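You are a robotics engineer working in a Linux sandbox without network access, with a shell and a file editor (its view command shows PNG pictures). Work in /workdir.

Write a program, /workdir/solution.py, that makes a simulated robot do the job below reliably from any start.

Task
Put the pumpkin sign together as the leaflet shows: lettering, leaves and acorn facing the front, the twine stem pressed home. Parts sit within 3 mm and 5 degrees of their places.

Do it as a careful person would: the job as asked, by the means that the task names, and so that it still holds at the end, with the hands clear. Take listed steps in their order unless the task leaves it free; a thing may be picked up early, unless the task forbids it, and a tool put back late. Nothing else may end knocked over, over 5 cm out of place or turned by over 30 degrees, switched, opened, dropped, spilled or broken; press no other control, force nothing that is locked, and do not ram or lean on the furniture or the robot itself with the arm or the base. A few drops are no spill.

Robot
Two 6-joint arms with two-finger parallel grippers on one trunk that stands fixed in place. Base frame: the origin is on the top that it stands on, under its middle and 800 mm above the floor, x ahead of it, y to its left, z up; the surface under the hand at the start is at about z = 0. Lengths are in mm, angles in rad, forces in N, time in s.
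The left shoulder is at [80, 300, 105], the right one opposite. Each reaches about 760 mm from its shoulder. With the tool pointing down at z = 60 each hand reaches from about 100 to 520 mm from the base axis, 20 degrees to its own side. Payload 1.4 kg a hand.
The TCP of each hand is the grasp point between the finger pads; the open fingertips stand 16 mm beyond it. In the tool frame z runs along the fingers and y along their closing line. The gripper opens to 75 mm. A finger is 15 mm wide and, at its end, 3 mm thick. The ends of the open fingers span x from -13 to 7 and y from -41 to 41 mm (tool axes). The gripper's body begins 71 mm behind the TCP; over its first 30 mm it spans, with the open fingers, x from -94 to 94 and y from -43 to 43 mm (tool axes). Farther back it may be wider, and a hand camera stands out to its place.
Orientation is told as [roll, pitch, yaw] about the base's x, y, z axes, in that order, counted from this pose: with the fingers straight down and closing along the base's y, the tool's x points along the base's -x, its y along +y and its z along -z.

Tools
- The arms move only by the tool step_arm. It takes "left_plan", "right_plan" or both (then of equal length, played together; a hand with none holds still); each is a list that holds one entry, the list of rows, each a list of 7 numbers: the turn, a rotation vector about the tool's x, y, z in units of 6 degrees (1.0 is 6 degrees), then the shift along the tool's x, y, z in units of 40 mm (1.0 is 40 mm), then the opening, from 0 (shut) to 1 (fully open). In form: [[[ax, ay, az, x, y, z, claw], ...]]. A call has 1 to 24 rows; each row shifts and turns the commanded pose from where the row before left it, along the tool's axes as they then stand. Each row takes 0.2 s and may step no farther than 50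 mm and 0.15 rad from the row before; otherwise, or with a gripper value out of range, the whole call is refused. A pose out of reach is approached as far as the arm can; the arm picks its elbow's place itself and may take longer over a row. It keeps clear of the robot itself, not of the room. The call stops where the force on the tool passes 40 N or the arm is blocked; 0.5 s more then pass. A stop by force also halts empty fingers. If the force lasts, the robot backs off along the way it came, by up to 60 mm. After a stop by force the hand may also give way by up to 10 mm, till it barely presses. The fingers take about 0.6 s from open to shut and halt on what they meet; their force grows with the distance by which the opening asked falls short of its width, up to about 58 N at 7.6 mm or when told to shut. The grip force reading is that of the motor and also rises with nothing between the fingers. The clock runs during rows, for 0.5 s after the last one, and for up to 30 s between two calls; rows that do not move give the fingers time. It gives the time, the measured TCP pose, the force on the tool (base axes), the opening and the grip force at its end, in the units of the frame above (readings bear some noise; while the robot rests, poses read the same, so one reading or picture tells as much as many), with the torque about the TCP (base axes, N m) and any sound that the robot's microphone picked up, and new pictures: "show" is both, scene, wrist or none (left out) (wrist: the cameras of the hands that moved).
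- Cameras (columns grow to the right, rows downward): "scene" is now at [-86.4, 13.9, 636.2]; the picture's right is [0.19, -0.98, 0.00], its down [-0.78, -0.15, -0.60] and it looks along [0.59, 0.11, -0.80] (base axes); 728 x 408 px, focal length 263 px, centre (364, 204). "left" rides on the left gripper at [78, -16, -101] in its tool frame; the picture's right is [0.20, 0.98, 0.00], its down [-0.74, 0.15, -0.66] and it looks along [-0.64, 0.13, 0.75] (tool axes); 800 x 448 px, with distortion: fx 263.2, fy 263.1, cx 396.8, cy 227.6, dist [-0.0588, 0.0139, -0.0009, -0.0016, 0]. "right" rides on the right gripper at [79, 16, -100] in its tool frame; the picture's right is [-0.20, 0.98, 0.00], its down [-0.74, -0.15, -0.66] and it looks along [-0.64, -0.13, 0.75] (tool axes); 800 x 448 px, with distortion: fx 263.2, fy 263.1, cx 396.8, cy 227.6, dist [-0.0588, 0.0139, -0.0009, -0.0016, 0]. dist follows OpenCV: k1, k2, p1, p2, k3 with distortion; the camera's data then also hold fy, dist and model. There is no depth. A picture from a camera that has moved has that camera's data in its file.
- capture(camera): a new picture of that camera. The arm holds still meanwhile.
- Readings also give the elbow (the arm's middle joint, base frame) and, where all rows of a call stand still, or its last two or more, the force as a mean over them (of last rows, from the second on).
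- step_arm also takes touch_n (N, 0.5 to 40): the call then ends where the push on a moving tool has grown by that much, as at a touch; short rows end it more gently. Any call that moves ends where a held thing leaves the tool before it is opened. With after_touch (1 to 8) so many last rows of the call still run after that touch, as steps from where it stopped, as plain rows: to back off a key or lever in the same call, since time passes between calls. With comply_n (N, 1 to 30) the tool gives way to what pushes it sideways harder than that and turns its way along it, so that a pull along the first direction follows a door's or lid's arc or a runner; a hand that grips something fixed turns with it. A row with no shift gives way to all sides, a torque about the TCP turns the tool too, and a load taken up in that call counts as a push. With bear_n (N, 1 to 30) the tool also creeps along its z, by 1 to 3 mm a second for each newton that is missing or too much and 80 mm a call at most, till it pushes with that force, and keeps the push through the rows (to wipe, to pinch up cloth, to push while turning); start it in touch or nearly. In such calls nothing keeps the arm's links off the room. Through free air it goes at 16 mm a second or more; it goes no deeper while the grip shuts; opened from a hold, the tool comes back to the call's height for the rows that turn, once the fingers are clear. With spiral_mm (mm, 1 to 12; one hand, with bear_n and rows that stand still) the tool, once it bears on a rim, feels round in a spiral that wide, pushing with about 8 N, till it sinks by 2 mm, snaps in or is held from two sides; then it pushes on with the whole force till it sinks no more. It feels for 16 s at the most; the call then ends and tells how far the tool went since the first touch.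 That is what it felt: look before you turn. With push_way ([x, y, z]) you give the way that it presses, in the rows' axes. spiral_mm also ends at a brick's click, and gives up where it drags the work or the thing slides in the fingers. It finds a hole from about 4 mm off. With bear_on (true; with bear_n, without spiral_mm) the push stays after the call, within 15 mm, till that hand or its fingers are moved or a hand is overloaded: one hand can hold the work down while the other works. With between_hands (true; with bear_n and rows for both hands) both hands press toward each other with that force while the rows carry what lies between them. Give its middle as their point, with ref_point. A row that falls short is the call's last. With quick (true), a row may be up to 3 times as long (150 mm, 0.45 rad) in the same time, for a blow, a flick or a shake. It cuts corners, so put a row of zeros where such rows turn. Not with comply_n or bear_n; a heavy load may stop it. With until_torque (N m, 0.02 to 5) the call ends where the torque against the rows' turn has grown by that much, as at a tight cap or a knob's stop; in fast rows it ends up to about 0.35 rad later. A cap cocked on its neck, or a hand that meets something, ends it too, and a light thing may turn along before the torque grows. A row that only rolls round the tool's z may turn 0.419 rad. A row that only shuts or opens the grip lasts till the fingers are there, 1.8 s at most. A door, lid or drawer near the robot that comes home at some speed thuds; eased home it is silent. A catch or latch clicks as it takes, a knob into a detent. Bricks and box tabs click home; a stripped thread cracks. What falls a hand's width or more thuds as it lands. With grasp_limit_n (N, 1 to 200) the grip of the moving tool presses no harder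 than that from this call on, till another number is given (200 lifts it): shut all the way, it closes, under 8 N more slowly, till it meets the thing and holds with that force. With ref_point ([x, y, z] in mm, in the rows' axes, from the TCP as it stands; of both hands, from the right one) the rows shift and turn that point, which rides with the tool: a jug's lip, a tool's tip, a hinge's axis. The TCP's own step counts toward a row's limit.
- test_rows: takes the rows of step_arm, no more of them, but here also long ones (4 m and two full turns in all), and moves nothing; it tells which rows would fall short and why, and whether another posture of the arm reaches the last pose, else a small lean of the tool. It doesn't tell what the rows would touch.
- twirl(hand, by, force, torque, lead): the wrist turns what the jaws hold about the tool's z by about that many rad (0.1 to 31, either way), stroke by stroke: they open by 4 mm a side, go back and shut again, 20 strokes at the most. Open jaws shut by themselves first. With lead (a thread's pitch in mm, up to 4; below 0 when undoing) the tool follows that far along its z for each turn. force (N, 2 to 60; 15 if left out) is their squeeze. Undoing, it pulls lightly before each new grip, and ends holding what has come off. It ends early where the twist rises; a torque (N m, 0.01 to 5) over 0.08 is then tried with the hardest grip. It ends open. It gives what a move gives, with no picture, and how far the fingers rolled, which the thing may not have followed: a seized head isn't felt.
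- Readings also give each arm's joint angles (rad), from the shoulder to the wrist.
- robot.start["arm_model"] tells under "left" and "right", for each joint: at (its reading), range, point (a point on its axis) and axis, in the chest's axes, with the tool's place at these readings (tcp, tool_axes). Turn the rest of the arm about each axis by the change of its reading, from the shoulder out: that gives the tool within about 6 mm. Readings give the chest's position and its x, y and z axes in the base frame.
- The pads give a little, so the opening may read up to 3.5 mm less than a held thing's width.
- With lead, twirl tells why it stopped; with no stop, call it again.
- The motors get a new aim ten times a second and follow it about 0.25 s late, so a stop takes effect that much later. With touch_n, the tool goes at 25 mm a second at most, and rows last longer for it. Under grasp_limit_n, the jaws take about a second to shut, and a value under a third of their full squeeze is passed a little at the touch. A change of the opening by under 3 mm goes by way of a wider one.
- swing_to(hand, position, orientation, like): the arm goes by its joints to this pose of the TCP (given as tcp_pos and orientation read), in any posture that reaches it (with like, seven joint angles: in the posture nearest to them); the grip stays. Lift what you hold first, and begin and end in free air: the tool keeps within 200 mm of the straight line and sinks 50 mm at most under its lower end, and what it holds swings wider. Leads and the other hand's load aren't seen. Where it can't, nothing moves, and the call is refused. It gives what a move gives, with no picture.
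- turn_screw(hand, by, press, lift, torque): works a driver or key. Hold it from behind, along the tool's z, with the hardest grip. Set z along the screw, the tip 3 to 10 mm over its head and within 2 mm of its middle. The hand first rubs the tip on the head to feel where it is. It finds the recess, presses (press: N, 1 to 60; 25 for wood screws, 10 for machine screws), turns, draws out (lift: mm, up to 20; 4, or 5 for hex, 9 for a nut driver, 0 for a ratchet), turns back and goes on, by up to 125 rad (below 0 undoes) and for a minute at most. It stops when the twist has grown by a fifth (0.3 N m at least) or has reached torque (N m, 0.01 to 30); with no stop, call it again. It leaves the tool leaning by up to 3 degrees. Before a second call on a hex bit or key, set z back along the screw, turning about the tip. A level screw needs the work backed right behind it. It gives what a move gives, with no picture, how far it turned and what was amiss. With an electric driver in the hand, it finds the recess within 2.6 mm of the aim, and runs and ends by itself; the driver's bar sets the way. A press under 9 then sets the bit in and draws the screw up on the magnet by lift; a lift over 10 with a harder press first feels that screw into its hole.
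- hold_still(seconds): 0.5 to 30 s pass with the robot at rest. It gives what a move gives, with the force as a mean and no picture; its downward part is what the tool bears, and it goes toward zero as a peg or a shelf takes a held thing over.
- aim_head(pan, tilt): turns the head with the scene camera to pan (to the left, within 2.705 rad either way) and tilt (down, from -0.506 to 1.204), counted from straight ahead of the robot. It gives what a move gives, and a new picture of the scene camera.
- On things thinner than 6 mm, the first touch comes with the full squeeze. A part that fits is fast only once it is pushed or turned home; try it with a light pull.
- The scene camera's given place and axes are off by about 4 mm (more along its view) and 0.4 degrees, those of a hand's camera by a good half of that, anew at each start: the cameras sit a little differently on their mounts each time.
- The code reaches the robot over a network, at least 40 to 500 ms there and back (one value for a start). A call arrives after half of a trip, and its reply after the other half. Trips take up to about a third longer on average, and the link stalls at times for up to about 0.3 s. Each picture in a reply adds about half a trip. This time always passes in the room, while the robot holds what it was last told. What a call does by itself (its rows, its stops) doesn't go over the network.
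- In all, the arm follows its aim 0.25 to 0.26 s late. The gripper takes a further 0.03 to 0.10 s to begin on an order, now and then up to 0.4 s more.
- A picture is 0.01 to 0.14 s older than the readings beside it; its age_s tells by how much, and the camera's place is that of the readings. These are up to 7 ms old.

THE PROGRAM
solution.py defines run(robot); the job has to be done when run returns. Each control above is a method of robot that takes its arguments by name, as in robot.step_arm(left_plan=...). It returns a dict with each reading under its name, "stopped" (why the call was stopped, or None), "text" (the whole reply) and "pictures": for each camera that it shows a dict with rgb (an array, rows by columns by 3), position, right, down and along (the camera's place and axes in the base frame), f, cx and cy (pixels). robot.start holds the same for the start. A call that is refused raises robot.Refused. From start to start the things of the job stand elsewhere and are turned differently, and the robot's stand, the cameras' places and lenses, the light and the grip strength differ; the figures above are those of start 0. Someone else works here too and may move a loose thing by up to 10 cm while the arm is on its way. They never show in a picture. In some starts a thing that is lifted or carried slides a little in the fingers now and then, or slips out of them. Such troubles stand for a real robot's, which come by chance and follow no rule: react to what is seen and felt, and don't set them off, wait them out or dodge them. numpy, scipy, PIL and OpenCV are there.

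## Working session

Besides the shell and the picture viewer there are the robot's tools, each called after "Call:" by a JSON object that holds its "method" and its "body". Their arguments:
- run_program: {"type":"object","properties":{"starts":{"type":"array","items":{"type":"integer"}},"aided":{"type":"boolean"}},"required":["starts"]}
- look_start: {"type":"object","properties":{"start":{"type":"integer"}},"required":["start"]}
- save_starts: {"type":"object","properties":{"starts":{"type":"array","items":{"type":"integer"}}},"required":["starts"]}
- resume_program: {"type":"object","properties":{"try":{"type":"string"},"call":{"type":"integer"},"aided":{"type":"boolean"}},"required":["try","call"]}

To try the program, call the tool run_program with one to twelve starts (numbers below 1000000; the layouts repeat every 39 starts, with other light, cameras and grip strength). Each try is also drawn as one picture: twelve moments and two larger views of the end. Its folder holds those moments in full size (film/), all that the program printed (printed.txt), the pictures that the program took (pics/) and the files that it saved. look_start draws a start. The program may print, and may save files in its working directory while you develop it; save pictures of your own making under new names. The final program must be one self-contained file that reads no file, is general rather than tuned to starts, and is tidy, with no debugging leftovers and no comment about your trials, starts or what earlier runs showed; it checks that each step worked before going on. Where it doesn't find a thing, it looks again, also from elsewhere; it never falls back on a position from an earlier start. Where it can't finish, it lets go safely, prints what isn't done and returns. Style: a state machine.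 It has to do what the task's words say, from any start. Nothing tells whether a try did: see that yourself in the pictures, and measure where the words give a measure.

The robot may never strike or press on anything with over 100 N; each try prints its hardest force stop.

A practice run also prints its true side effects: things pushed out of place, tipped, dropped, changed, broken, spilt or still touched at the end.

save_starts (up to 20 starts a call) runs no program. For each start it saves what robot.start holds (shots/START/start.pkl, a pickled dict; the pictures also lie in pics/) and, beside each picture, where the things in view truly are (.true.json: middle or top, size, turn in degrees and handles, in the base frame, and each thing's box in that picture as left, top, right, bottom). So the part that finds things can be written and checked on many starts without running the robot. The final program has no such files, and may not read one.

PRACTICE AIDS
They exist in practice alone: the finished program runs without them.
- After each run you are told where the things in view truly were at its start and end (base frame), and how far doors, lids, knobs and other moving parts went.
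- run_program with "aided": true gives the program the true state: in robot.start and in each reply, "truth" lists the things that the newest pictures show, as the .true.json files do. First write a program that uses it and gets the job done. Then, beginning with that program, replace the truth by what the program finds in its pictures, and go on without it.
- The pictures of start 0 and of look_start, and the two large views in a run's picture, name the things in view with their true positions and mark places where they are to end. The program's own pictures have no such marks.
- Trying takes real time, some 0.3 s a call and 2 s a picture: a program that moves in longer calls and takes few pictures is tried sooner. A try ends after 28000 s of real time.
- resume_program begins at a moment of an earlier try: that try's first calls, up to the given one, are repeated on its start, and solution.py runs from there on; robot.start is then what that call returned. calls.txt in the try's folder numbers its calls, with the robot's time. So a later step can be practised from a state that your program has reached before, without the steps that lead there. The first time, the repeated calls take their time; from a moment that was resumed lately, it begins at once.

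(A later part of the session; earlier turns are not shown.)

```bash
cd /workdir; cat src/90_job.py; cat dev/tail.py
```

```text
# ---------------------------------------------------------------- the job

SHAPES = {"tray": TRAY, "foot": FOOT, "rest": REST, "board": BOARD, "leaf spray": LEAF_SPRAY,
          "acorn spray": ACORN_SPRAY, "stem": STEM, "leaflet": LEAFLET}
ORDER = "foot", "board", "stem", "acorn spray", "leaf spray"
FACING_FRONT = -math.pi / 2
MOST_TROUBLES = 10


class Job:
    """The state machine. Each state does one step and returns the next state."""

    def __init__(self, robot):
        belief = Belief()
        self.arms = [Arm(robot, belief, name) for name in ("left", "right")]
        self.things = {name: Thing(belief, name, shape) for name, shape in SHAPES.items()}
        self.room = Room(self.arms, self.things, np.random.default_rng(0))
        self.eyes = Eyes(robot, belief, self.room)
        self.hands = Hands(self.room, self.eyes)
        self.parts = [self.things[name] for name in ORDER]
        self.foot, self.board = self.parts[:2]
        self.board.parent = self.things["rest"]
        self.site, self.part, self.stopover, self.fitting, self.reviewed = None, None, None, None, False
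        self.detours, self.adjustments = Counter(), Counter()

    def run(self, first=None):
        state, troubles = first or self.wake, 0
        while state:
            checkpoint(self, state)
            try:
                state = state()
            except Trouble as trouble:
                print(trouble)
                log("TROUBLE", trouble)
                troubles += 1
                state = self.recover if troubles < MOST_TROUBLES else self.give_up if troubles < MOST_TROUBLES + 3 else None
        left = [part.name for part in self.parts if not self.in_place(part)]
        print("Not in place: " + ", ".join(left) if left else "The sign is put together.")

    # ------------------------------------------------------------ where the parts belong

    def host(self, part):
        return self.foot if part is self.board else self.board

    def seats(self, part):
        """The part's poses on its host that are right."""
        if part is self.board:
            return [shift(z=FOOT_TOP - TAB)]
        turns = np.arange(12) * math.pi / 6 if part.name == "stem" else [0]
        return [shift(*HOLES[part.name]) @ turned(2, turn) for turn in turns]

    def planner(self, part):
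        """Plans for the part's way to the sign, as that stands or is going to stand."""
        if part is self.foot:
            return Planner(self.room, part, [self.site, self.site @ turned(2, math.pi)])
        host, scene = self.host(part), {}
        if not self.in_place(self.foot):
            scene[self.foot] = self.site
        if host is self.board and host.parent is not self.foot:
            scene[self.board] = self.site @ shift(z=FOOT_TOP - TAB)
        return Planner(self.room, part, [scene.get(host, host.pose()) @ seat for seat in self.seats(part)], scene)

    def ease(self, part):
        """The merit of bringing the part to the site; for a trimming, of its last step alone."""
        planner = self.planner(part)
        if part.name in TRIMMINGS:
            return max(0, *(merits.max() for merits in planner.placeable.values()))
        return (planner.best_pick(part.pose()) or [-1])[0]

    def in_place(self, part):
        if not part.known or isinstance(part.parent, Arm) or self.site is None:
            return False
        if part is self.foot:
            T = inv(self.site) @ part.pose()
            return self.board.parent is part or (np.linalg.norm(T[:2, 3]) < 14 and abs(T[1, 0]) < 0.12)
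        if part.parent is not self.host(part):
            return False
        T = inv(self.seats(part)[0]) @ part.local
        turn = angle_between(T[:3, 2], Z) if part.name == "stem" else np.linalg.norm(rotvec(T[:3, :3]))
        log("   misfit", part.name, T[:3, 3], math.degrees(turn))
        return np.linalg.norm(T[:3, 3]) < 2.3 and turn < math.radians(4)

    def due(self):
        """The first part in the leaflet's order that still needs work, or None."""
        return next((part for part in self.parts if not self.in_place(part) and self.adjustments[part] < 3), None)

    def in_the_way(self, part):
        """Whether a trimming lies on the site, or the sign there would put it out of reach."""
        if part.parent or self.board.parent is self.foot or self.detours[part] >= 3:
            return False
        gap = box_gaps(carry(part.pose(), part.shape.dots), self.site @ FOOT.boxes, FOOT.halves).min()
        return gap < 12 or (gap < 160 and not self.planner(part).best_pick(part.pose(), 1.2 - 0.3 * self.detours[part]))

    def locate(self, part):
        """Makes sure where the part is."""
        if not (part.known and self.eyes.confirm(part)):
            self.search_for(part)
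        part.dropped_at = None

    def search_for(self, part):
        """Looks where the part is likeliest, which for the board is in either slot, and then everywhere."""
        hint, part.known = part.middle(), False
        for host in (self.things["rest"], self.foot) if part is self.board else ():
            part.play = sigmas((1, 0.5, 0.5), (0.04, 0.01, 0.01))
            part.restart(self.seats(part)[0] if host is self.foot else shift(z=REST_TOP - TAB), part.play, host)
            part.known = True
            if self.eyes.confirm(part):
                return
            part.known = False
        if part.name not in TRIMMINGS or not self.eyes.inspect(part, hint * (1, 1, 0) + 20 * Z):
            self.eyes.find([part], [hint])

    # ------------------------------------------------------------ the states

    def wake(self):
        self.eyes.aim_head()
        for arm in self.arms:
            arm.follow(arm.way_up() + [STOWED * (arm.side, 1, 1, 1, 1, 1)])
            self.eyes.look(arm).check_fingers()
            arm.grip(0)
        return self.survey

    def survey(self):
        self.eyes.find([self.things[name] for name in ("foot", "tray", "rest", "leaflet")])
        self.locate(self.board)
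        self.eyes.find([self.things[name] for name in TRIMMINGS])
        return self.lay_out

    def lay_out(self):
        """Picks a roomy site between the arms to which they can bring every part."""
        x, y = grid(np.arange(130, 400, 10), np.arange(-50, 151, 10))
        sites = upright(x, y, 0, 0 * x + FACING_FRONT)
        fixed, loose = (self.room.elbow_room(carry(sites, FOOT.dots), ignore) for ignore in (self.parts, [self.foot]))
        merits = np.minimum(fixed, 25) / 12 + np.clip(loose, 0, 25) / 80 - np.abs(x - 240) / 320 - np.abs(y) / 130
        tried = {}
        for k in best_first(merits):
            if len(tried) > 11 or merits[k] < max(tried.values(), default=NEVER):
                break
            if all(math.hypot(x[k] - x[j], y[k] - y[j]) > 35 for j in tried):
                self.site = sites[k]
                tried[k] = merits[k] - sum(max(2 - self.ease(part), 0) for part in self.parts)
                log("   site", x[k], y[k], merits[k], tried[k])
        self.site = sites[max(tried, key=tried.get)]
        log("site", self.site[:3, 3])
        return self.choose

    def choose(self):
        """Takes the parts in the leaflet's order, once nothing lies in the way."""
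        if self.site is None:
            return self.survey if self.eyes.head else self.wake
        held = [part for part in self.parts if isinstance(part.parent, Arm)]
        if held and not (held == [self.board] and self.due() is self.foot and len(self.foot.flops) < 2):
            self.part = held[0]
            return self.deliver
        for part in self.parts:
            if not part.known:
                self.locate(part)
        if self.foot.pose()[0, 1] < 0 and self.board.parent is not self.foot:
            self.foot.reverse()
        self.part = next((part for part in self.parts[2:] if self.in_the_way(part)), None)
        if self.part:
            return self.move_aside
        self.part = self.due()
        if self.part is None:
            return self.finish if self.reviewed else self.review
        self.reviewed = False
        return self.adjust if self.part is not self.foot and self.part.parent is self.host(self.part) else self.fetch

    def grab(self, arm, grasp):
        if self.eyes.last_hand is not arm:
            self.eyes.visit(self.part.middle(), 220, FROM_ABOVE, (self.part, self.part.parent), [arm])
        self.hands.grab(arm, self.part, grasp)

    def fetch(self):
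        part = self.part
        self.locate(part)
        pick = self.planner(part).best_pick(part.pose())
        log("pick", pick and (pick[0], pick[1].name, pick[2].width))
        if part.name in TRIMMINGS and self.detours[part] < 3 and (pick is None or pick[0] < 1.5 - 0.5 * self.detours[part]):
            return self.move_aside
        if pick is None:
            for arm in self.arms:
                if arm.load:
                    self.put_away(arm)
            part.graze = min(part.graze + 2, 8)
            raise Trouble(f"there is no way to pick up the {part.name}")
        self.grab(*pick[1:])
        self.hands.lift(pick[1])
        return self.deliver

    def move_aside(self):
        """Turns a trimming in its hole or lays it elsewhere, so that it can be had; or else its neighbour."""
        part = self.part
        self.detours[part] += 1
        self.locate(part)
        T, planner = part.pose(), self.planner(part)
        stands = T[2, 2] > 0.98 and T[2, 3] > PEG
        places = T @ turned(2, np.outer((0.5, 0.9, 1.2, 1.5), (1, -1)).ravel()) if stands else self.room.parkings(part, [T], self.site)
        pick = None if self.in_the_way(part) else planner.best_pick(T)
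        detour = planner.detour(places, pick[0] + 0.3 if pick else 0.6)
        log("detour", detour and (detour[0].name, detour[1].width, detour[2][:3, 3]))
        if detour is None:
            near = [other for other in self.parts[2:] if other is not part and other.parent is None
                    and np.linalg.norm(other.middle() - part.middle()) < 110 and self.detours[other] < 3]
            self.part = near[0] if near else part
            return self.move_aside if near else self.choose
        arm, grasp, place = detour
        self.grab(arm, grasp)
        if stands:
            self.hands.twist(arm, place)
            return self.choose
        self.hands.lift(arm)
        self.stopover = place
        return self.deliver

    def deliver(self):
        """Takes the held part one step on: to its place, to the other hand or to a stopover."""
        part, arm = self.part, self.part.parent
        stopover, self.stopover = self.stopover, None
        if stopover is not None or part is not self.due():
            self.put_away(arm) if stopover is None else self.hands.set_down(arm, stopover)
            return self.choose
        planner, held = self.planner(part), arm.grasp._replace(pose=inv(part.local))
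        merits = np.maximum(planner.placing(arm, [held]), planner.placing(arm, [arm.grasp]) - 1)[:, 0]
        log("deliver", merits.max())
        for _, grasp, T in planner.meetings(arm, held, max(0.9, merits.max() + HANDOVER)) if part is not self.foot else ():
            if self.room.route(arm, arm.kinematics.inverse(T @ held.pose)):
                self.hands.hand_over(arm, grasp, T)
                return self.deliver
        if merits.max() == NEVER:
            self.put_away(arm)
            raise Trouble(f"the {part.name} cannot be put in place as it is held")
        if part is self.foot:
            self.hands.set_down(arm, planner.goals[merits.argmax()])
            return self.choose
        self.fitting = Fitting(self.hands, arm, self.host(part), self.seats(part)[merits.argmax()])
        return self.insert

    def insert(self):
        self.fitting.insert()
        return self.press

    def press(self):
        self.fitting.press()
        return self.release

    def release(self):
        fitting, self.fitting = self.fitting, None
        self.detours.clear()
        seen = fitting.release()
        for thing in fitting.host, fitting.part:
            if thing not in seen:
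                self.locate(thing)
        return self.choose

    def put_away(self, arm):
        """Frees the hand: the board goes back to its rest, another part to an open place on the table."""
        part = arm.load
        if part is self.board:
            fitting = Fitting(self.hands, arm, self.things["rest"], shift(z=REST_TOP - TAB))
            fitting.insert()
            fitting.press()
            fitting.release()
            return
        places = self.room.parkings(part, HABITS[part.name].stances, self.site)
        places = places[arm.kinematics.slack(arm.kinematics.inverse(places @ inv(part.local))) > 0.15][:60]
        merits = Planner(self.room, part, [part.pose()]).merits
        ratings = [merits(arm, T, [arm.grasp])[0] for T in places]
        if max(ratings, default=NEVER) == NEVER:
            raise Trouble(f"there is no place to lay the {part.name}")
        self.hands.set_down(arm, places[np.argmax(ratings)])

    def adjust(self):
        """Takes hold again of a part that is in its hole but does not sit right, and presses it home."""
        part = self.part
        self.locate(part)
        if self.in_place(part) or part.parent is not self.host(part):
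            return self.choose
        self.adjustments[part] += 1
        planner = Planner(self.room, part, [part.pose()])
        seat = min(self.seats(part), key=lambda seat: abs(wrap(yaw_of(seat) - yaw_of(part.local))))
        for hand, k in ranked(planner.picking(part.pose())[:, :len(planner.holds)])[:1]:
            self.grab(self.arms[hand], planner.holds[k])
            self.fitting = Fitting(self.hands, self.arms[hand], self.host(part), seat)
            self.fitting.post_watcher()
            return self.press
        raise Trouble(f"there is no way to take hold of the {part.name} again")

    def review(self):
        """Looks the finished sign over."""
        for part in self.parts[1:]:
            part.loosen(part.play / 4)
            self.locate(part)
        self.reviewed = True
        return self.choose

    def recover(self):
        """Frees the hands, leaving a part that is in its hole there, and looks where its host is."""
        fitting, self.fitting = self.fitting, None
        self.detours.clear()
        for arm in self.arms:
            arm.adrift = True
        if fitting and fitting.arm.holds(fitting.arm.grasp) and (fitting.inside() or fitting.snapped()):
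            fitting.release()
        for arm in sorted(self.arms, key=lambda arm: bool(arm.load)):
            self.hands.disengage(arm)
            if not arm.load:
                self.eyes.stow(arm)
        if fitting:
            self.locate(fitting.host)
        return self.choose

    def give_up(self):
        self.recover()
        for arm in self.arms:
            if arm.load:
                self.put_away(arm)
        return self.finish

    def finish(self):
        for arm in self.arms:
            self.eyes.stow(arm)


def run(robot):
    Job(robot).run()


# ================= dev only
import pickle, time, traceback, io, base64, zlib, sys
np.set_printoptions(suppress=True,linewidth=190,precision=2)
T0=time.time(); CLOCK=[0,0]; LOGF=[]; SPENT={}
def log(*a):
    if not LOGF: LOGF.append(open('log.txt','w'))
    print('%4d %3d'%tuple(CLOCK),*[round(float(x),2) if isinstance(x,(float,np.floating)) else x for x in a],file=LOGF[0],flush=True)
class Log:
    def __init__(s,r): s.r=r; s.start=r.start; s.Refused=r.Refused; s.pic=None; s.calls=[]
    def __getattr__(s,n):
        f=getattr(s.r,n)
        def g(**k):
            t0=time.time(); CLOCK[0]+=1; r=f(**k); SPENT[n]=SPENT.get(n,0)+time.time()-t0; CLOCK[1]=r.get('t',CLOCK[1]); s.last=r
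            if n=='capture': s.pic=r['pictures'][k['camera']]
            else: s.calls.append((CLOCK[0],n,k,{a:b for a,b in r.items() if a not in('pictures','truth')}))
            if r.get('stopped') or r.get('heard') or 'out of reach' in r.get('text',''): log('!!',r.get('stopped'),r.get('heard'),'out of reach' in r.get('text',''))
            return r
        return g
_look=Eyes.look; LOOKS=[]
def look(self,arm=None,*args,**kw):
    before={t:t.seen_from(arm)[0] for t in self.things.values() if t.known}
    v=_look(self,arm,*args,**kw); n=len(LOOKS)
    state=dict(cov=self.belief.cov.astype('f4'),cam=v.camera.name,wood=v.camera.wood,camlocal=v.camera.local,things={k:(t.known,t.parent and t.parent.name,t.local,t.play) for k,t in self.things.items()},arms=[(a.angles,a.offsets,a.stance,a.width) for a in self.room.arms],mounts=[(a.kinematics.base,a.kinematics.tilt,a.effort) for a in self.room.arms],pic={k:x for k,x in self.robot.pic.items() if k!='rgb'},jpg=cv2.imencode('.png',self.robot.pic['rgb'])[1],call=CLOCK[0])
    LOOKS.append(state)
    log('   look',n,v.camera.name,' '.join('%s:%.2f/%.2f/%.1f'%(t.name[:5].strip(),s.support,s.rating/s.length,np.linalg.norm(carry(before[t],t.shape.middle)-carry(t.seen_from(arm)[0],t.shape.middle))) for t,s in v.seen.items() if t in before),'MISSED '+','.join(t.name for t in v.missed) if v.missed else '')
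    return v
Eyes.look=look
class Keeper(pickle.Pickler):
    def persistent_id(s,o):
        if isinstance(o,Log): return 'robot'
        if isinstance(o,type) and globals().get(o.__name__) is o: return o.__name__
        if isinstance(o,Mesh): return next(k for k,v in globals().items() if v is o)
def checkpoint(job,state):
    log('STATE',state.__name__,job.part and job.part.name)
    f=io.BytesIO(); Keeper(f).dump((job,state.__name__,list(CLOCK))); open('ck%d_%s.bin'%(CLOCK[0],state.__name__),'wb').write(zlib.compress(f.getvalue()))
def run(robot):
    robot=Log(robot); first=()
    if 'RESUME' in globals():
        u=pickle.Unpickler(io.BytesIO(zlib.decompress(base64.b64decode(RESUME)))); u.persistent_load=lambda k:robot if k=='robot' else globals()[k]
        job,name,CLOCK[:]=u.load(); first=(getattr(job,name),); robot.start=None
    else: job=Job(robot)
    try: job.run(*first)
    except Exception: traceback.print_exc(file=sys.stdout); log(traceback.format_exc())
    finally:
        pickle.dump((robot.start,LOOKS,robot.calls),open('looks.pkl','wb')); print('real %.0f cpu %.0f'%(time.time()-T0,time.process_time()),{k:round(v) for k,v in SPENT.items()})
```

```bash
cd /workdir; cat src/80_eyes.py src/70_room.py
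```

```text
# ---------------------------------------------------------------- looking about

TILT = 0.97
FROM_ABOVE = (-0.5, 0, 1), (0.3, 0, 1)


class Eyes:
    """Takes the cameras to where they see things, and keeps the belief up to date."""

    def __init__(self, robot, belief, room):
        self.robot, self.belief, self.room, self.things = robot, belief, room, room.things
        self.hands = {arm: Camera(belief, arm.name, robot.start["pictures"][arm.name], arm) for arm in room.arms}
        self.head, self.last_hand, self.qualities = None, None, Counter()

    def aim_head(self):
        self.head = Camera(self.belief, "scene", self.robot.aim_head(pan=0.0, tilt=TILT)["pictures"]["scene"])

    def look(self, arm=None):
        """A picture from a hand or else from the head, checked against the known things, the plainest first."""
        if any(each.stirred for each in self.room.arms):
            reply, self.qualities = self.robot.hold_still(seconds=0.5), Counter()
            for each in self.room.arms:
                each.read(reply)
                each.stirred = False
                each.check_load()
        camera, self.last_hand = self.hands[arm] if arm else self.head, arm or self.last_hand
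        view = View(camera, self.robot.capture(camera=camera.name)["pictures"][camera.name], self.room)
        things = [thing for thing in self.things.values() if thing.known and
                  (thing.name not in TRIMMINGS or np.linalg.norm(thing.middle() - camera.pose()[:3, 3]) < 280)]
        for thing in sorted(things, key=lambda thing: -len(view.expected(thing).places)):
            rival = self.qualities[thing] - 0.05
            if not view.follow(thing, rival):
                continue
            if isinstance(thing.parent, Arm):
                view.regain(thing, rival)
            elif thing.parent is None and thing.name not in TRIMMINGS:
                view.discover(thing, self.near(view, thing, carry(thing.pose(), HABITS[thing.name].anchor), 130)[:2])
        self.qualities |= {thing: sighting.quality() for thing, sighting in view.seen.items()}
        return view

    @staticmethod
    def near(view, thing, place, within):
        """The spots of the thing's colour on rays that pass near a place."""
        spots, eye = view.spots(thing, 20), view.camera.pose()[:3, 3]
        return spots[np.linalg.norm(np.cross(unit(spots - eye), place - eye), axis=1) < within]

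    def stow(self, arm):
        """Draws an arm back, out of the other's way and of the head's view."""
        posture = STOWED * (arm.side * (0.3 if arm.load else 1), 1, 1, 1, 1, 1)
        if np.abs(arm.joints() - posture).max() > 0.1:
            self.room.travel(arm, posture)

    def station(self, arm, target, distance, sides, about=()):
        """Takes a hand's camera to where it sees target from one of the sides. Tells whether it could."""
        floor = 0 if all(thing.known for thing in self.things.values()) else 55
        for side in sides:
            postures = self.room.vantages(self.hands[arm], target, distance, np.array(side), about, floor)
            for posture, berth in zip(postures, (ROOMY, ROOMY, 15, 15)):
                path = self.room.route(arm, posture, [berth])
                if path:
                    arm.follow(path)
                    arm.grip(0)
                    return True
        return False

    def visit(self, target, distance, sides, about=(), arms=None):
        """A view of target from the nearer hand that is free, or None."""
        for arm in sorted(arms or self.room.arms, key=lambda arm: arm.side * (40 - target[1])):
            if not arm.load:
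                self.stow(self.room.other(arm))
                if self.station(arm, target, distance, sides, about):
                    return self.look(arm)
        return None

    def confirm(self, thing, arms=None):
        """Whether a close look from one side or another shows the thing where it is thought to be."""
        for sides in FROM_ABOVE, ((-0.4, 0.7, 1), (0.4, 0.7, 1)), ((-0.4, -0.7, 1), (0.4, -0.7, 1)):
            view = self.visit(thing.middle(), 175 if thing.name in TRIMMINGS else 260, sides, (thing, thing.parent), arms)
            if view and thing in view.seen:
                return True
        return False

    def overviews(self, hints):
        """Views of the work place: from the head, then from the hands, of the hints and ever farther afield."""
        for arm in self.room.arms:
            self.stow(arm)
        yield self.look()
        tray = self.things["tray"]
        middle = tray.middle() if tray.known else np.array([300, -150, 0])
        stops = [(hint * (1, 1, 0), (-0.2, 0, 1)) for hint in hints]
        stops += [(middle + offset, side) for offset, side in (
            ((70, 0, 0), (-0.2, 0, 1)), ((120, -140, 0), (-0.3, 0.3, 1)), ((40, 170, 0), (-0.2, 0, 1)),
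            ((-110, 0, 0), (0, 0.4, 1)), ((220, -90, 0), (-0.4, -0.4, 1)), ((60, 420, 0), (-0.4, -0.2, 1)),
            ((0, -190, 0), (-0.4, -0.3, 1)))]
        for place, side in stops:
            view = self.visit(place, 320, [side], (tray,))
            if view:
                yield view

    def find(self, things, hints=()):
        """Looks all over the work place for those of the things that are not known."""
        tried = {thing: [] for thing in things}
        for view in self.overviews(hints):
            leads = []
            for thing in (thing for thing in things if not thing.known):
                if thing.name in TRIMMINGS:
                    leads += self.leads(view, thing)[:2]
                else:
                    view.discover(thing, view.spots(thing, 3))
            for _, place, thing in sorted(leads, key=lambda lead: -lead[0]):
                if not thing.known and all(np.linalg.norm((place - other)[:2]) > 25 for other in tried[thing]):
                    tried[thing].append(place)
                    self.inspect(thing, place)
            if all(thing.known for thing in things):
                return
        raise Trouble("not to be seen: " + ", ".join(thing.name for thing in things if not thing.known))

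    @staticmethod
    def leads(view, thing):
        """Where a distant view suggests that a trimming lies: (likeness, place, thing), the best first."""
        leads = []
        for spot in view.spots(thing, 5):
            sighting = view.guess(thing, spot, 4)[0]
            if sighting.rating > 0.02 * sighting.length and sighting.share > 0.4:
                place = carry(view.camera.pose() @ sighting.pose, HABITS[thing.name].anchor)
                leads.append((sighting.rating / sighting.length, place, thing))
        return sorted(leads, key=lambda lead: -lead[0])

    def inspect(self, thing, place):
        """Takes close-ups of a place until two in a row agree on how a trimming lies there."""
        tray, misses, thing.known = self.things["tray"], 0, False
        log("inspect", thing.name, place)
        for side in (-0.6, 0, 1), (-0.4, -0.7, 1), (-0.4, 0.7, 1), (0.1, 0, 1), (-1.2, 0, 1):
            before = thing.middle() if thing.known else None
            view = self.visit(place, 175, [side], (thing, tray))
            if view is None:
                continue
            if before is None:
                view.discover(thing, [place, *self.near(view, thing, place, 80)[:2]])
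            if thing not in view.seen:
                misses += 1
                if misses > 2 * thing.known + 1:
                    break
            elif before is not None and np.linalg.norm(before - thing.middle()) < 12:
                if self.room.bears(thing, thing.pose(), TRAY_TOP) and thing.middle()[2] > TRAY_TOP:
                    thing.fix_to(tray, sigmas(0.1, 0.001))
                return True
            else:
                place = thing.middle()
        thing.known = False
        return False


# ---------------------------------------------------------------- keeping clear

ROOMY = 22.0
STOWED = np.array([0.6, -0.55, 1.45, 1.3, 0, 0])
NEVER = -math.inf


def best_first(merits, least=NEVER):
    return [k for k in np.argsort(-merits) if merits[k] > least]


def ranked(merits, least=NEVER):
    """The (row, column) of the merits above least, the best first."""
    return [divmod(k, merits.shape[1]) for k in best_first(merits.ravel(), least)]


def box_gaps(points, frames, halves):
    """Signed distance of each point from the nearest box."""
    back = inv(frames).astype(np.float32)
    flat = points.reshape(-1, 3).astype(np.float32)
    beyond = np.abs(back[:, :3, :3] @ flat.T + back[:, :3, 3:]) - halves[:, :, None].astype(np.float32)
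    gaps = np.sqrt(np.square(np.maximum(beyond, 0)).sum(1)) + np.minimum(beyond.max(1), 0)
    return gaps.min(0).reshape(points.shape[:-1])


def ball_gaps(points, centres, radii):
    """Distance of each point from the nearest ball."""
    squares = (np.square(points).sum(-1)[..., None] + np.square(centres).sum(-1)[..., None, :]
               - 2 * points @ np.swapaxes(centres, -1, -2))
    return (np.sqrt(np.maximum(squares, 0)) - radii).min(-1)


def shyness(radii):
    """The further room that the robot keeps between its upper arms and forearms and the other arm."""
    return 20.0 * (np.arange(len(radii)) < 10)


class Room:
    """The obstacles around the arms, and ways between them."""

    def __init__(self, arms, things, random):
        self.arms, self.things, self.random = arms, things, random

    def other(self, arm):
        return self.arms[self.arms[0] is arm]

    def bounds(self):
        """Frames and half sizes of the boxes that hem the work place in."""
        leaflet, rest = self.things["leaflet"], self.things["rest"]
        back = leaflet.pose()[0, 3] + 225 if leaflet.known else 640
        left = carry(rest.pose(), REST.points)[:, 1].max() + 25 if rest.known else 2000
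        low, high = np.array([
            [(-160, -45, 0), (35, 45, 800)],                        # the head's post
            [(back, -2000, 0), (2000, 2000, 2000)],                 # glassware, wall and shelves
            [(170, left, 0), (back, 3000, 115)],                    # the crates beyond the rest
            [(200, left + 70, 0), (back, 3000, 155)],
            [(back - 290, left + 90, 0), (back, 3000, 300)],
        ], float).transpose(1, 0, 2)
        return frame(p=(low + high) / 2), (high - low) / 2

    def boxes(self, ignore=(), placed=None):
        """The same for all obstacles, and for wherever a dropped board may be; placed gives things other poses."""
        poses = {thing: thing.pose() for thing in self.things.values() if thing.known} | (placed or {})
        frames, halves = ([each] for each in self.bounds())
        for thing, T in poses.items():
            if thing not in ignore:
                frames.append(T @ thing.shape.boxes)
                halves.append(thing.shape.halves)
        board = self.things["board"]
        if board.dropped_at is not None and board not in ignore:
            frames.append(frame(p=[board.dropped_at * (1, 1, 0)]))
            halves.append([(190, 190, 180)])
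        return np.concatenate(frames), np.concatenate(halves)

    def levels(self, thing):
        """The heights of the surfaces that a thing may lie on."""
        return (0.0, TRAY_TOP, FOOT_TOP) if thing.name in TRIMMINGS else (0.0,)

    def from_leaflet(self, thing, points):
        """How far points of a trimming are from the leaflet, whose paper and pictures look like one."""
        leaflet = self.things["leaflet"]
        if thing.name in TRIMMINGS and leaflet.known:
            return box_gaps(points, leaflet.pose() @ LEAFLET.boxes, LEAFLET.halves)
        return np.full(len(points), math.inf)

    def bears(self, thing, T, level):
        """Whether there is a surface at that height under the thing at T."""
        place = carry(T, HABITS[thing.name].anchor)
        for slab in (self.things[name] for name in ("tray", "rest", "foot") if thing.name in TRIMMINGS):
            beyond = np.max(np.abs(carry(inv(slab.pose()), place)[:2]) - slab.shape.points.max(0)[:2])
            if slab.known and beyond < (15 if level else -25):
                return abs(slab.shape.points[:, 2].max() - level) < 3
        return level == 0 and T[2, 3] >= 0

    def gaps(self, arm, q, opening=None, placed=None, alone=False, graze=0.0):
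        """The distance of each of the arm's balls from anything, in posture(s) q; things shrink by graze.

        What it holds counts as part of it. With alone, neither that nor the other arm counts.
        """
        centres, radii = arm.balls(q, arm.width if opening is None else opening)
        other = self.other(arm)
        if arm.load and not alone:
            dots = carry(arm.kinematics.forward(q) @ arm.load.local, arm.load.shape.dots)
            centres, radii = np.concatenate([centres, dots], -2), np.r_[radii, np.ones(dots.shape[-2])]
        ignore = {arm.load, other.load if alone else None} - set(placed or ())
        gaps = np.minimum(box_gaps(centres, *self.boxes(ignore, placed)) + graze, centres[..., 2])
        if not alone:
            for posture in other.joints(), *other.bound_for:
                theirs, sizes = other.balls(posture, other.width)
                gaps = np.minimum(gaps, ball_gaps(centres, theirs, sizes + shyness(sizes)) - shyness(radii))
        own = ball_gaps(centres[..., 11:, :], centres[..., :5, :], radii[:5] + 12)
        gaps[..., 11:] = np.minimum(gaps[..., 11:], own)
        return (gaps - radii)[..., 2:]

    def elbow_room(self, dots, ignore):
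        """How far each set of points on the table is from the things and from the arms' bases."""
        bases = np.array([arm.kinematics.base * (1, 1, 0) for arm in self.arms])
        return np.minimum(box_gaps(dots, *self.boxes(ignore)), ball_gaps(dots, bases, 75)).min(-1)

    def parkings(self, part, stances, site):
        """Poses in which a part lies on the open table, clear of the things and of the site."""
        right, left = self.things["tray"].middle()[1] - 90, min(self.things["rest"].middle()[1] + 60, 420)
        places = self.random.uniform((135, right, 0, -math.pi), (440, left, 0, math.pi), (3000, 4))
        stances = np.array([nearest_stance(T, np.eye(4), part.shape.middle) for T in stances])
        poses = upright(*places.T) @ self.random.choice(stances, len(places))
        dots = carry(poses, part.shape.dots)
        gaps = np.minimum(self.elbow_room(dots, (part,)), box_gaps(dots, site @ FOOT.boxes, FOOT.halves).min(1) - 15)
        return poses[np.argsort(-np.minimum(gaps, 40), kind="stable")[:np.sum(gaps > 20)]]

    def gap(self, arm, q):
        return self.gaps(arm, q).min(-1)

    def vias(self, arm, ends, count=400):
        """Postures between the two ends, or drawn back from them; those on the shortest way first."""
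        share, spread = self.random.uniform(0, 1, (count, 1)).round(1), self.random.uniform(0.05, 0.6, (count, 1))
        vias = ends[0] + share * (ends[1] - ends[0]) + (0, -0.25, -0.1, 0, 0, 0) + spread * self.random.normal(size=(count, 6))
        backs, ups = grid((0, 30, 70), (0, 25, 60, 110))
        poses = upright(0, 0, ups, 0 * ups) @ arm.kinematics.forward(ends)[:, None] @ upright(0, 0, -backs, 0 * backs)
        vias = np.r_[vias, arm.kinematics.inverse(poses).reshape(-1, 6), [STOWED * (arm.side, 1, 1, 1, 1, 1)]]
        vias = vias[arm.kinematics.slack(vias) > 0.06]
        return vias[np.argsort(np.linalg.norm(vias[:, None] - ends, axis=2).sum(1))]

    def route(self, arm, goal, berths=(ROOMY, 15, 9)):
        """A row of postures from the present one to goal, or None.

        It keeps the widest of the berths that it can; trees of free moves grow from both ends until they meet.
        """
        ends = np.array([arm.joints(), goal])
        leeway = self.gap(arm, ends) - 1.5

        def free(a, b):
            q = np.linspace(a, b, int(np.abs(b - a).max() / 0.04) + 3)[1:-1]
            need = np.minimum((leeway + 45 * np.abs(q[:, None] - ends).max(-1)).min(1), berth)
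            return all(np.all(self.gap(arm, q[k::step]) > need[k::step]) for k, step in ((0, 5), (0, 1)))

        def branch(tree, via):
            near = sorted(tree[1:], key=lambda path: np.abs(path[-1] - via).max())[:2]
            return next((path + [via] for path in tree[:1] + near if free(path[-1], via)), None)

        def shortened(path):
            for k in range(len(path) - 2, 0, -1):
                if free(path[k - 1], path[k + 1]):
                    del path[k]
            return path

        for berth in berths if arm.kinematics.slack(goal) > -0.02 and leeway[1] > -4 else ():
            if free(*ends):
                return list(ends)
            trees, vias = ([[ends[0]]], [[goal]]), self.vias(arm, ends)
            for via in vias[self.gap(arm, vias) > berth]:
                branches = [branch(tree, via) for tree in trees]
                if all(branches):
                    return shortened(branches[0] + branches[1][-2::-1])
                for tree, path in zip(trees, branches):
                    tree += [path] * bool(path)
        return None

    def travel(self, arm, goal):
        path = self.route(arm, goal)
        if not path:
            raise Trouble(f"the {arm.name} arm finds no free way")
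        arm.follow(path)

    def vantages(self, camera, target, distance, side, about=(), floor=0, count=5000):
        """Postures that show target from about that distance and that side, the best first.

        The things in about may stand in the line of sight; the hand stays above floor.
        """
        arm, random = camera.parent, self.random
        ways = unit(unit(side) + random.normal(size=(count, 3)) * random.uniform(0.05, 0.7, (count, 1)))
        spans = distance * random.uniform(0.85, 1.6, count)
        aside = random.uniform(-0.8, 0.8, count)
        rays = unit(np.c_[aside, 0.35 * np.abs(aside) - random.uniform(0.42, 0.55, count), np.ones(count)])
        across = unit(np.cross(ways, random.normal(size=(count, 3))))
        level = unit(np.cross(rays, Y))
        R = (np.stack([-ways, across, np.cross(-ways, across)], -1)
             @ np.stack([rays, level, np.cross(rays, level)], -2))
        eyes = target + ways * spans[:, None]
        q = arm.kinematics.inverse(frame(R, eyes) @ inv(camera.local))
        cost = angle_between(ways, side) + 1.5 * np.log(spans / distance) + 0.1 * np.abs(q - arm.joints()).sum(1)
        order = np.argsort(cost)
        order = order[arm.kinematics.slack(q[order]) > 0.12][:600]
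        other = self.other(arm)
        sight = target + (eyes[order] - target)[:, None] * np.linspace(0.15, 1, 16)[:, None]
        clear = np.minimum(box_gaps(sight, *self.boxes(about)),
                           ball_gaps(sight, *other.balls(other.joints(), other.width))).min(1) > 8
        centres, radii = arm.balls(q[order], arm.width)
        clear &= (centres[..., 2] - radii)[:, 6:].min(1) > floor + ROOMY
        gaps = self.gap(arm, q[order])
        merits = np.minimum(gaps - ROOMY - 6, 0) / 15 - cost[order]
        return q[order[best_first(np.where(clear & (gaps > 14), merits, NEVER))]]
```

```bash
cd /workdir; cat src/60_arm.py src/75_grasps.py
```

```text
# ---------------------------------------------------------------- the arms

FULL_OPENING = 75.0


class Trouble(Exception):
    """A step did not work; the state machine takes stock and tries again."""


class Arm(Body):
    """One arm. Poses and joint angles are true ones, except the readings and the aim."""

    # How far the joints may be from their readings (rad): for good, and changing with the posture.
    OFFSETS, STANCE = np.array([0.005, 0.007, 0.007, 0.045, 0.03, 0.045]), 0.002
    # How far the motors give way under a torque, and how far the joints do unknown to the motors (rad per N mm).
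    GIVE, FLEX = 1e-3 / np.array([80, 80, 80, 10, 10, 10]), 1e-6 * np.array([0, 1, 1, 8, 13, 0])

    def __init__(self, robot, belief, name):
        start = robot.start
        self.robot, self.name, self.side = robot, name, 1 if name == "left" else -1
        self.nominal, self.kinematics = (Kinematics(start["arm_model"][name], start["chest position"]) for _ in range(2))
        self.offsets, self.stance, self.lead, self.droop = np.zeros((4, 6))
        self.friction = np.array([5, 8, 9, 7, 8, 6]) / 1000
        super().__init__(belief, None, None, np.diag(self.OFFSETS ** 2))
        self.stance_slot = belief.reserve(np.eye(6) * self.STANCE ** 2, self.correct_stance)
        self.mount_slot = belief.reserve(sigmas(15, 0.005), self.correct_mount)
        self.correct_mount(np.array([0, 0, 0, 0, -0.012, 0]))
        self.angles, self.load, self.grasp, self.bound_for = None, None, None, ()
        self.effort, self.heard, self.stirred, self.adrift = (np.zeros(3), 0.0), "", True, False
        self.read(start)
        self.aim, self.opening = self.reading, min(self.width, FULL_OPENING)
        self.assume(self.reading, sigmas(4, 1))

    def correct(self, step):
        self.offsets = self.offsets + step
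        self.kinematics.low = self.nominal.low + np.maximum(self.offsets, 0)
        self.kinematics.high = self.nominal.high + np.minimum(self.offsets, 0)

    def correct_stance(self, step):
        self.stance = self.stance + step

    def correct_mount(self, step):
        self.kinematics.base = self.kinematics.base + step[:3]
        self.kinematics.tilt = rot(step[3:]) @ self.kinematics.tilt

    def errors(self, q):
        """How far the joints are from their readings in posture(s) q."""
        torques = self.nominal.torques(q, HAND_MIDDLE, HAND_WEIGHT)
        if self.load:
            torques += self.nominal.torques(q, self.effort[0], max(self.effort[1], 0))
        return self.offsets + self.stance - self.FLEX * torques

    def joints(self):
        return self.angles + self.errors(self.angles)

    def pose(self):
        return self.kinematics.forward(self.joints())

    def sway(self):
        rows, q = self.belief.rows, self.joints()
        mount = adjoint(inv(self.kinematics.forward(q)) @ frame(p=self.kinematics.base)) @ rows(self.mount_slot)
        return mount + self.kinematics.jacobian(q) @ (rows(self.slot) + rows(self.stance_slot))

    def read(self, reply):
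        """Takes in a reply; the part of the joints' errors that depends on the posture fades."""
        R = Rotation.from_euler("xyz", reply[self.name + "_orientation"]).as_matrix()
        self.reading = frame(R @ FINGERS_DOWN, reply[self.name + "_tcp_pos"])
        self.width, self.posture = reply[self.name + "_width"], reply[self.name + "_joint angles"]
        self.force = np.array(reply[self.name + "_wrist_force"])
        self.heard += str(reply.get("heard") or "")
        angles = self.nominal.inverse(self.reading)
        if self.angles is not None:
            kept = math.exp(-np.abs(angles - self.angles).max() / 0.3)
            self.shake(kept, self.STANCE * math.sqrt(1 - kept ** 2))
        self.angles = angles

    def shake(self, kept, sigma):
        self.stance = self.stance * kept
        self.belief.redefine(self.stance_slot, kept * self.belief.rows(self.stance_slot), np.eye(6) * sigma ** 2)

    def aim_for(self, q):
        """The command for posture(s) q; the soft joints are led so as to exert the effort."""
        q = q - self.errors(q) + self.lead + self.GIVE * self.nominal.torques(q, *self.effort)
        return self.nominal.forward(self.nominal.within_range(q))

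    def exert(self, point, lift):
        """From now on a point of the tool pulls upwards with that force, or pushes if it is negative."""
        self.shake(1, 0.0004 * abs(lift - self.effort[1]))
        self.effort = point, lift

    def bear(self):
        """From now on it exerts no more and no less than the weight of what it holds."""
        part = self.load
        self.exert(*((carry(part.local, part.shape.middle), WEIGHTS[part.name]) if part else (np.zeros(3), 0.0)))

    def anchor(self):
        """Names the commanded pose outright, since a stop leaves it unknown."""
        aim = self.aim_for(self.joints())
        orientation = Rotation.from_matrix(aim[:3, :3] @ FINGERS_DOWN).as_euler("xyz")
        with contextlib.suppress(self.robot.Refused):
            self.read(self.robot.swing_to(hand=self.name, position=aim[:3, 3].tolist(),
                                          orientation=orientation.tolist(), like=list(self.posture)))
            self.aim, self.adrift = aim, False

    def drive(self, aims, pace=1.0):
        """Takes the commanded pose through the aims. Raises Trouble unless the calls run to their end."""
        if self.adrift:
            self.anchor()
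        rows, self.stirred = [], True
        for aim in aims:
            step = step_between(self.aim, aim)
            count = int(max(np.linalg.norm(step[:3]) / 45, np.linalg.norm(step[3:]) / 0.14) / pace) + 1
            for pose in blend(self.aim, aim, count):
                step = step_between(self.aim, pose)
                rows.append(np.r_[step[3:] / math.radians(6), step[:3] / 40, self.opening / FULL_OPENING].tolist())
                self.aim = pose
        for first in range(0, len(rows), 24):
            try:
                reply = self.robot.step_arm(**{self.name + "_plan": [rows[first:first + 24]]})
                stop = reply["stopped"] or ("out of reach" if "out of reach" in reply["text"] else None)
            except self.robot.Refused as refusal:
                reply, stop = self.robot.hold_still(seconds=0.5), refusal
            self.read(reply)
            if stop:
                self.aim = self.reading
                raise Trouble(f"the {self.name} arm was stopped: {stop}")
            self.check_load()

    def holds(self, grasp):
        return max(grasp.width - 6, 0.8) < self.width < grasp.width + 6

    def check_load(self):
        if self.load and not self.holds(self.grasp):
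            raise Trouble(f"the {self.load.name} has slipped from the {self.name} hand")

    def follow(self, path):
        """Goes through free air along a row of postures."""
        aims = []
        for a, b in zip(path, path[1:]):
            self.lead = self.droop + self.friction * np.clip((b - a) / 0.05, -0.7, 0.7)
            aims += list(self.aim_for(np.linspace(a, b, int(np.abs(b - a).max() / 0.07) + 2)[1:]))
        self.drive(aims, 0.7 if self.load else 1.0)

    def slide(self, T, urge=0.0, pace=0.3):
        """Goes straight to the pose T, each joint led by as much as its friction holds it back."""
        goal = self.kinematics.inverse(T)
        self.lead = self.droop + self.friction * np.clip((goal - self.joints()) / 0.003, -1, 1) + urge
        self.drive([self.aim_for(goal)], pace)

    def settle(self, T, point=(0, 0, 0), within=1.0, slack=0.0, tries=6):
        """Repeats a slide through free air until a point of the tool is where T has it.

        It may end too high by slack. The slides tell how far each joint droops and sticks.
        """
        goal, urge = self.kinematics.inverse(T), np.zeros(6)
        for attempt in range(tries):
            before = self.joints()
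            self.slide(T, urge)
            error, moved = goal - self.joints(), self.joints() - before
            way = np.sign(moved) * (np.abs(moved) > 0.004) * (moved * (goal - before) > 0)
            news = np.clip(self.lead + error - self.droop - way * self.friction, -0.01, 0.01) * np.abs(way)
            self.droop = self.droop + 0.25 * news
            self.friction = np.clip(self.friction + 0.15 * way * news, 0.002, 0.02)
            urge = np.where(error * (goal - before) > 0, np.clip(urge + 0.6 * error, -0.03, 0.03), 0)
            miss = carry(self.pose(), point) - carry(T, point)
            if attempt and np.linalg.norm(miss) > 10:
                raise Trouble(f"something is in the way of the {self.name} hand")
            miss[2] -= np.clip(miss[2], 0, slack)
            if np.linalg.norm(miss) < within and np.linalg.norm(step_between(self.pose(), T)[3:]) < 0.015 * within + 0.008:
                break
        log("      settle", attempt + 1, within, carry(self.pose(), point) - carry(T, point))

    def way_up(self):
        """Postures that lift the hand straight out of whatever is around it."""
        T, path = self.pose(), [self.joints()]
        out = unit((T[:3, 3] - self.kinematics.base) * (1, 1, 0))
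        leans = rot(np.outer(np.arange(0, 1.2, 0.05), np.cross(out, Z)))
        for share in np.linspace(0.2, 1, 5):
            q = self.kinematics.inverse(frame(leans @ T[:3, :3], T[:3, 3] + 190 * share * Z - 30 * share ** 2 * out))
            path += list(q[self.kinematics.slack(q) > 0.1][:1])
        return path

    def grip(self, opening):
        """Opens or shuts the fingers and waits for them."""
        if opening != self.opening:
            self.opening = opening
            self.drive([self.aim] * (2 if opening else 4))

    def balls(self, q, opening):
        """The centres and radii of balls that cover the arm in posture(s) q, from the base to the fingers."""
        T, places, axes = self.kinematics.chain(q)
        base, shoulder, elbow, wrist, knuckle = (places[..., k, :] for k in range(5))
        crook = elbow + 55 * unit(np.cross(wrist - elbow, axes[..., 2, :]))
        links = [(base - 60 * Z, 52), (shoulder, 56)]
        links += [(shoulder + (elbow - shoulder) * share, 44) for share in (0.25, 0.5, 0.75)]
        links += [(elbow, 58)] + [(crook + (wrist - crook) * share, 42) for share in (0.05, 0.3, 0.55, 0.8, 1)]
        links += [((wrist + knuckle) / 2, 42), (knuckle, 44), (knuckle - 60 * axes[..., 4, :], 50)]
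        hand = self.hand_balls(opening)
        centres = np.concatenate([np.stack([place for place, _ in links], -2), carry(T, hand[:, :3])], -2)
        return centres, np.r_[[radius for _, radius in links], hand[:, 3]]

    def hand_balls(self, opening, with_wrist=False):
        finger = FINGER_BALLS + (0, opening / 2, 0, 0)
        wrist = np.r_[-self.kinematics.hand, 50].reshape(1, 4)[:with_wrist]
        return np.r_[wrist, [(87, -18 * self.side, -108, 24)], HAND_BALLS, finger, finger * (1, -1, 1, 1)]


# ---------------------------------------------------------------- ways to hold things

APPROACH = 45.0
HANDOVER = 0.7


class Grasp(NamedTuple):
    """The tool's pose on a part, what speaks against it, the part's width there and the opening."""
    pose: np.ndarray
    cost: float
    width: float
    opening: float


def grasps(points, closing, along, beyond, costs, width, opening):
    """Grasps with the fingertips that far beyond the points, each with the hand both ways round."""
    points, closing, along = np.broadcast_arrays(points, closing, along)
    return [Grasp(T @ shift(-1, 0, beyond - 16), cost, width, opening) for way in (closing, -closing)
            for T, cost in zip(frame(np.stack([np.cross(way, along), way, along], -1), points), costs)]


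def downward(tilt):
    """Directions in the plane of the sign: straight down, leant towards +x by tilt."""
    return np.c_[np.sin(tilt), 0 * tilt, -np.cos(tilt)]


def foot_grasps():
    """One finger in the slot, the other outside."""
    wall, tilt = grid((-24.3, 24.3), np.linspace(-0.6, 0.6, 7))
    return grasps(np.c_[0 * wall, wall, 0 * wall + 22], Y, downward(tilt), 7, np.abs(tilt), 29.5, 42)


def board_grasps():
    x, z, tilt = grid(np.arange(-60, 61, 15), (95, 110, 122, 134), np.linspace(-1.5, 1.5, 21))
    return grasps(np.c_[x, 0 * x, z], Y, downward(tilt), 14, (x / 100) ** 2, 18, 54)


def round_grasps(height, tilts, beyond, width, opening, cost=0.0):
    """Grasps across a round part, from all sides."""
    turn, tilt = grid(np.arange(24) * math.pi / 12, tilts)
    R = spin(2, turn)
    along = (R @ downward(tilt)[..., None])[..., 0]
    costs = cost + 0.4 * np.abs(tilt - np.median(tilts))
    return grasps(height * Z, R[..., 1], along, beyond, costs, width, opening)


def leaf_grasps(side):
    """The leaves pinched flat."""
    bearing, lean = grid((0.15, 0.4, 0.65, 0.9), np.linspace(-1.2, 1.2, 13))
    costs = 0.4 * lean ** 2 + 0.5 * np.abs(bearing - 0.4)
    return grasps(14 * Z - 39 * downward(-side * bearing), Y, downward(-side * (bearing + lean)), 5, costs, 5, 26)


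# The grasps by which a part can be put in its place, and others that only serve to pick it up.
HOLDS = {"foot": foot_grasps(), "board": board_grasps(), "stem": round_grasps(27, np.linspace(0.2, 2, 10), 6.5, 20, 36),
         "acorn spray": leaf_grasps(-1), "leaf spray": leaf_grasps(1)}
BY_COLLAR = [grasp for height in (6.5, 2.5, -0.5) for grasp in
             round_grasps(height, np.linspace(0.8, 2.4, 9), 5, 15, 27, 0.4 - 0.06 * height)]
BY_PEG = round_grasps(-10, np.linspace(0.8, 2.8, 9), 3, 6, 18, 0.8)
BY_ENDS = [grasp for height in (8, 20, 38) for grasp in round_grasps(height, np.linspace(0.6, 2.7, 8), 5, 21, 33, 0.3)]
SNATCHES = {"foot": [], "board": [], "stem": BY_ENDS + BY_PEG,
            "acorn spray": BY_COLLAR + BY_PEG, "leaf spray": BY_COLLAR + BY_PEG}
RISE = {"foot": 15.0, "board": 27.0, "stem": 27.0, "acorn spray": 27.0, "leaf spray": 27.0}


class Planner:
    """Chooses hands and grasps for taking a part to one of its equally good goal poses.

    The scene gives the poses that other things will have by then.
    """

    def __init__(self, room, part, goals, scene=()):
        self.room, self.part, self.goals, self.scene = room, part, goals, dict(scene)
        self.holds, self.options = HOLDS[part.name], HOLDS[part.name] + SNATCHES[part.name]
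        self.placeable = {arm: self.placing(arm, self.holds).max(0) for arm in room.arms}
        self.passable = {}

    def merits(self, arm, T, options, graze=0.0):
        """How good each grasp is on the part at T, from the approach to the lift; 3 at best."""
        tools, merits = T @ np.array([grasp.pose for grasp in options]), np.full(len(options), NEVER)
        q = arm.kinematics.inverse(np.array([tools, tools @ shift(z=-APPROACH / 2), tools @ shift(z=-APPROACH),
                                             shift(z=RISE[self.part.name]) @ tools]))
        slack = np.min(arm.kinematics.slack(q) + np.c_[[0, 0.03, 0.06, 0.02]], 0)
        far = np.maximum(np.linalg.norm((tools[:, :3, 3] - arm.kinematics.base)[:, :2], axis=1) - 470, 0) / 200
        openings = np.array([grasp.opening for grasp in options])
        for opening in set(openings[slack > 0.06]):
            able = (slack > 0.06) & (openings == opening)
            gaps = self.room.gaps(arm, q[:3, able], opening, self.scene | {self.part: T}, True, graze).min(0)
            fingers, body = gaps[:, -2 * len(FINGER_BALLS):].min(1), gaps[:, :-2 * len(FINGER_BALLS)].min(1)
            merit = np.minimum(fingers / 3.5, 1) + np.minimum(body / 15, 1) + np.minimum(slack[able] / 0.25, 1)
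            merits[able] = np.where((fingers > -2) & (body > 0), merit - far[able], NEVER)
        return merits

    def placing(self, arm, options):
        """The merit of each grasp at each goal."""
        return np.array([self.merits(arm, T, options) for T in self.goals])

    def picking(self, T):
        """The merit of each option on the part at T, one row for each arm; less for those like one that flopped."""
        graze = self.part.graze if np.allclose(T, self.part.pose()) else 0.0
        merits = np.array([self.merits(arm, T, self.options, graze) for arm in self.room.arms])
        merits[[arm.load not in (None, self.part) for arm in self.room.arms]] = NEVER
        tools = T @ np.array([grasp.pose for grasp in self.options])
        for arm, tool in self.part.flops:
            alike = np.linalg.norm((tools - tool)[:, :3] / (0.6, 0.6, 0.6, 40), axis=(1, 2)) < 1
            merits[self.room.arms.index(arm)] -= 0.5 * alike
        return merits - [grasp.cost for grasp in self.options]

    def best_pick(self, T, least=0.0):
        """The best (merit, arm, grasp) that leads from T to a goal, at once or by a handover, or None."""
        arms, merits, best = self.room.arms, self.picking(T), None
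        direct = merits[:, :len(self.holds)] + [self.placeable[arm] for arm in arms] - 3
        if direct.max() > least:
            hand, k = ranked(direct)[0]
            best, least = (direct.max(), arms[hand], self.holds[k]), direct.max()
        for hand, k in ranked(merits)[:300]:
            if merits[hand, k] - HANDOVER < least + 0.15 * bool(best) or self.part.name == "foot":
                break
            if (hand, k) not in self.passable:
                self.passable[hand, k] = next(self.meetings(arms[hand], self.options[k]), [NEVER])[0]
            merit = merits[hand, k] + self.passable[hand, k] - 3 - HANDOVER
            if merit > least:
                best, least = (merit, arms[hand], self.options[k]), merit
        return best

    def detour(self, places, beat):
        """The best (arm, grasp, place) for moving the part first, as things stand now, or None.

        The pick from the place must have more merit than beat.
        """
        arms, best, least, T = self.room.arms, None, NEVER, self.part.pose()
        mover = Planner(self.room, self.part, [T])
        merits = mover.picking(T)
        handy = np.zeros(len(places), bool)
        for hand, k in ranked(merits, 0.6)[:8]:
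            kinematics = arms[hand].kinematics
            handy |= kinematics.slack(kinematics.inverse(places @ self.options[k].pose)) > 0.12
        for tried, place in enumerate(places[handy][:70]):
            both = np.minimum(merits, mover.picking(place))
            onward = self.best_pick(place, beat) if both.max() > 0.6 else None
            if onward and both.max() + onward[0] > least:
                hand, k = ranked(both)[0]
                best, least = (arms[hand], self.options[k], place), both.max() + onward[0]
            if least > merits.max() + 2.5 - 0.03 * tried:
                break
        return best

    def meetings(self, giver, held, least=0.9):
        """Handovers from the grasp held, as (merit, the taker's grasp, the part's pose), the best first."""
        taker = self.room.other(giver)
        merits = self.placeable[taker] - [grasp.cost for grasp in self.holds]
        able = np.nonzero(merits > least)[0]
        if not len(able):
            return
        tools = np.array([self.holds[k].pose for k in able])
        theirs, mine = giver.hand_balls(held.opening, True), taker.hand_balls(self.holds[0].opening, True)
        centres = carry(np.array([tools, tools @ shift(z=-APPROACH / 2)]), mine[:, :3])
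        apart = (ball_gaps(centres, carry(held.pose, theirs[:, :3]), theirs[:, 3]) - mine[:, 3]).min((0, 2))
        merits = merits[able] + np.minimum(apart / 12, 1) - 1
        for k in best_first(np.where((apart > 3) & (merits > least), merits, NEVER))[:4]:
            for T in self.venues(giver, held, self.holds[able[k]])[:3]:
                yield merits[k], self.holds[able[k]], T

    def venues(self, giver, held, grasp, count=3000):
        """Poses of the part in free air that suit both hands' grasps, the best first."""
        taker, random = self.room.other(giver), self.room.random
        places = random.uniform((200, -130, 130), (400, 130, 420), (count, 3))
        poses = frame(Rotation.random(count, random).as_matrix(), places) @ frame(p=-held.pose[:3, 3])
        for rounds_left in (1, 0):
            ways = [arm.kinematics.inverse(np.array([poses @ tool, poses @ tool @ shift(z=-APPROACH)]))
                    for arm, tool in ((giver, held.pose), (taker, grasp.pose))]
            slack = np.minimum(giver.kinematics.slack(ways[0]), taker.kinematics.slack(ways[1])).min(0)
            best = np.argsort(-slack)[:150]
            if rounds_left:
                poses = np.repeat(poses[best], 8, 0) @ nudge(random.normal(size=(1200, 6)) * ([15] * 3 + [0.2] * 3))
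        poses, slack, ways = poses[best], slack[best], [q[:, best] for q in ways]
        if slack[0] < 0.15:
            return []
        whole = carry(poses, self.part.shape.dots)
        (mine, radii), (theirs, sizes) = giver.balls(ways[0][0], 40), taker.balls(ways[1][0], 40)
        gaps = [self.room.gaps(arm, q, 40, alone=True).min((0, 2)) for arm, q in zip((giver, taker), ways)]
        gaps += [np.minimum(box_gaps(whole, *self.room.boxes((self.part,))), whole[..., 2]).min(1),
                 (ball_gaps(mine[:, :14], theirs, sizes) - radii[:14]).min(1)]
        gap = np.min(gaps, 0)
        merits = np.minimum(slack, 0.5) + np.minimum(gap / 150, 0.3) - poses[:, 2, 3] / 2000
        return poses[best_first(np.where((slack > 0.15) & (gap > ROOMY), merits, NEVER))]
```

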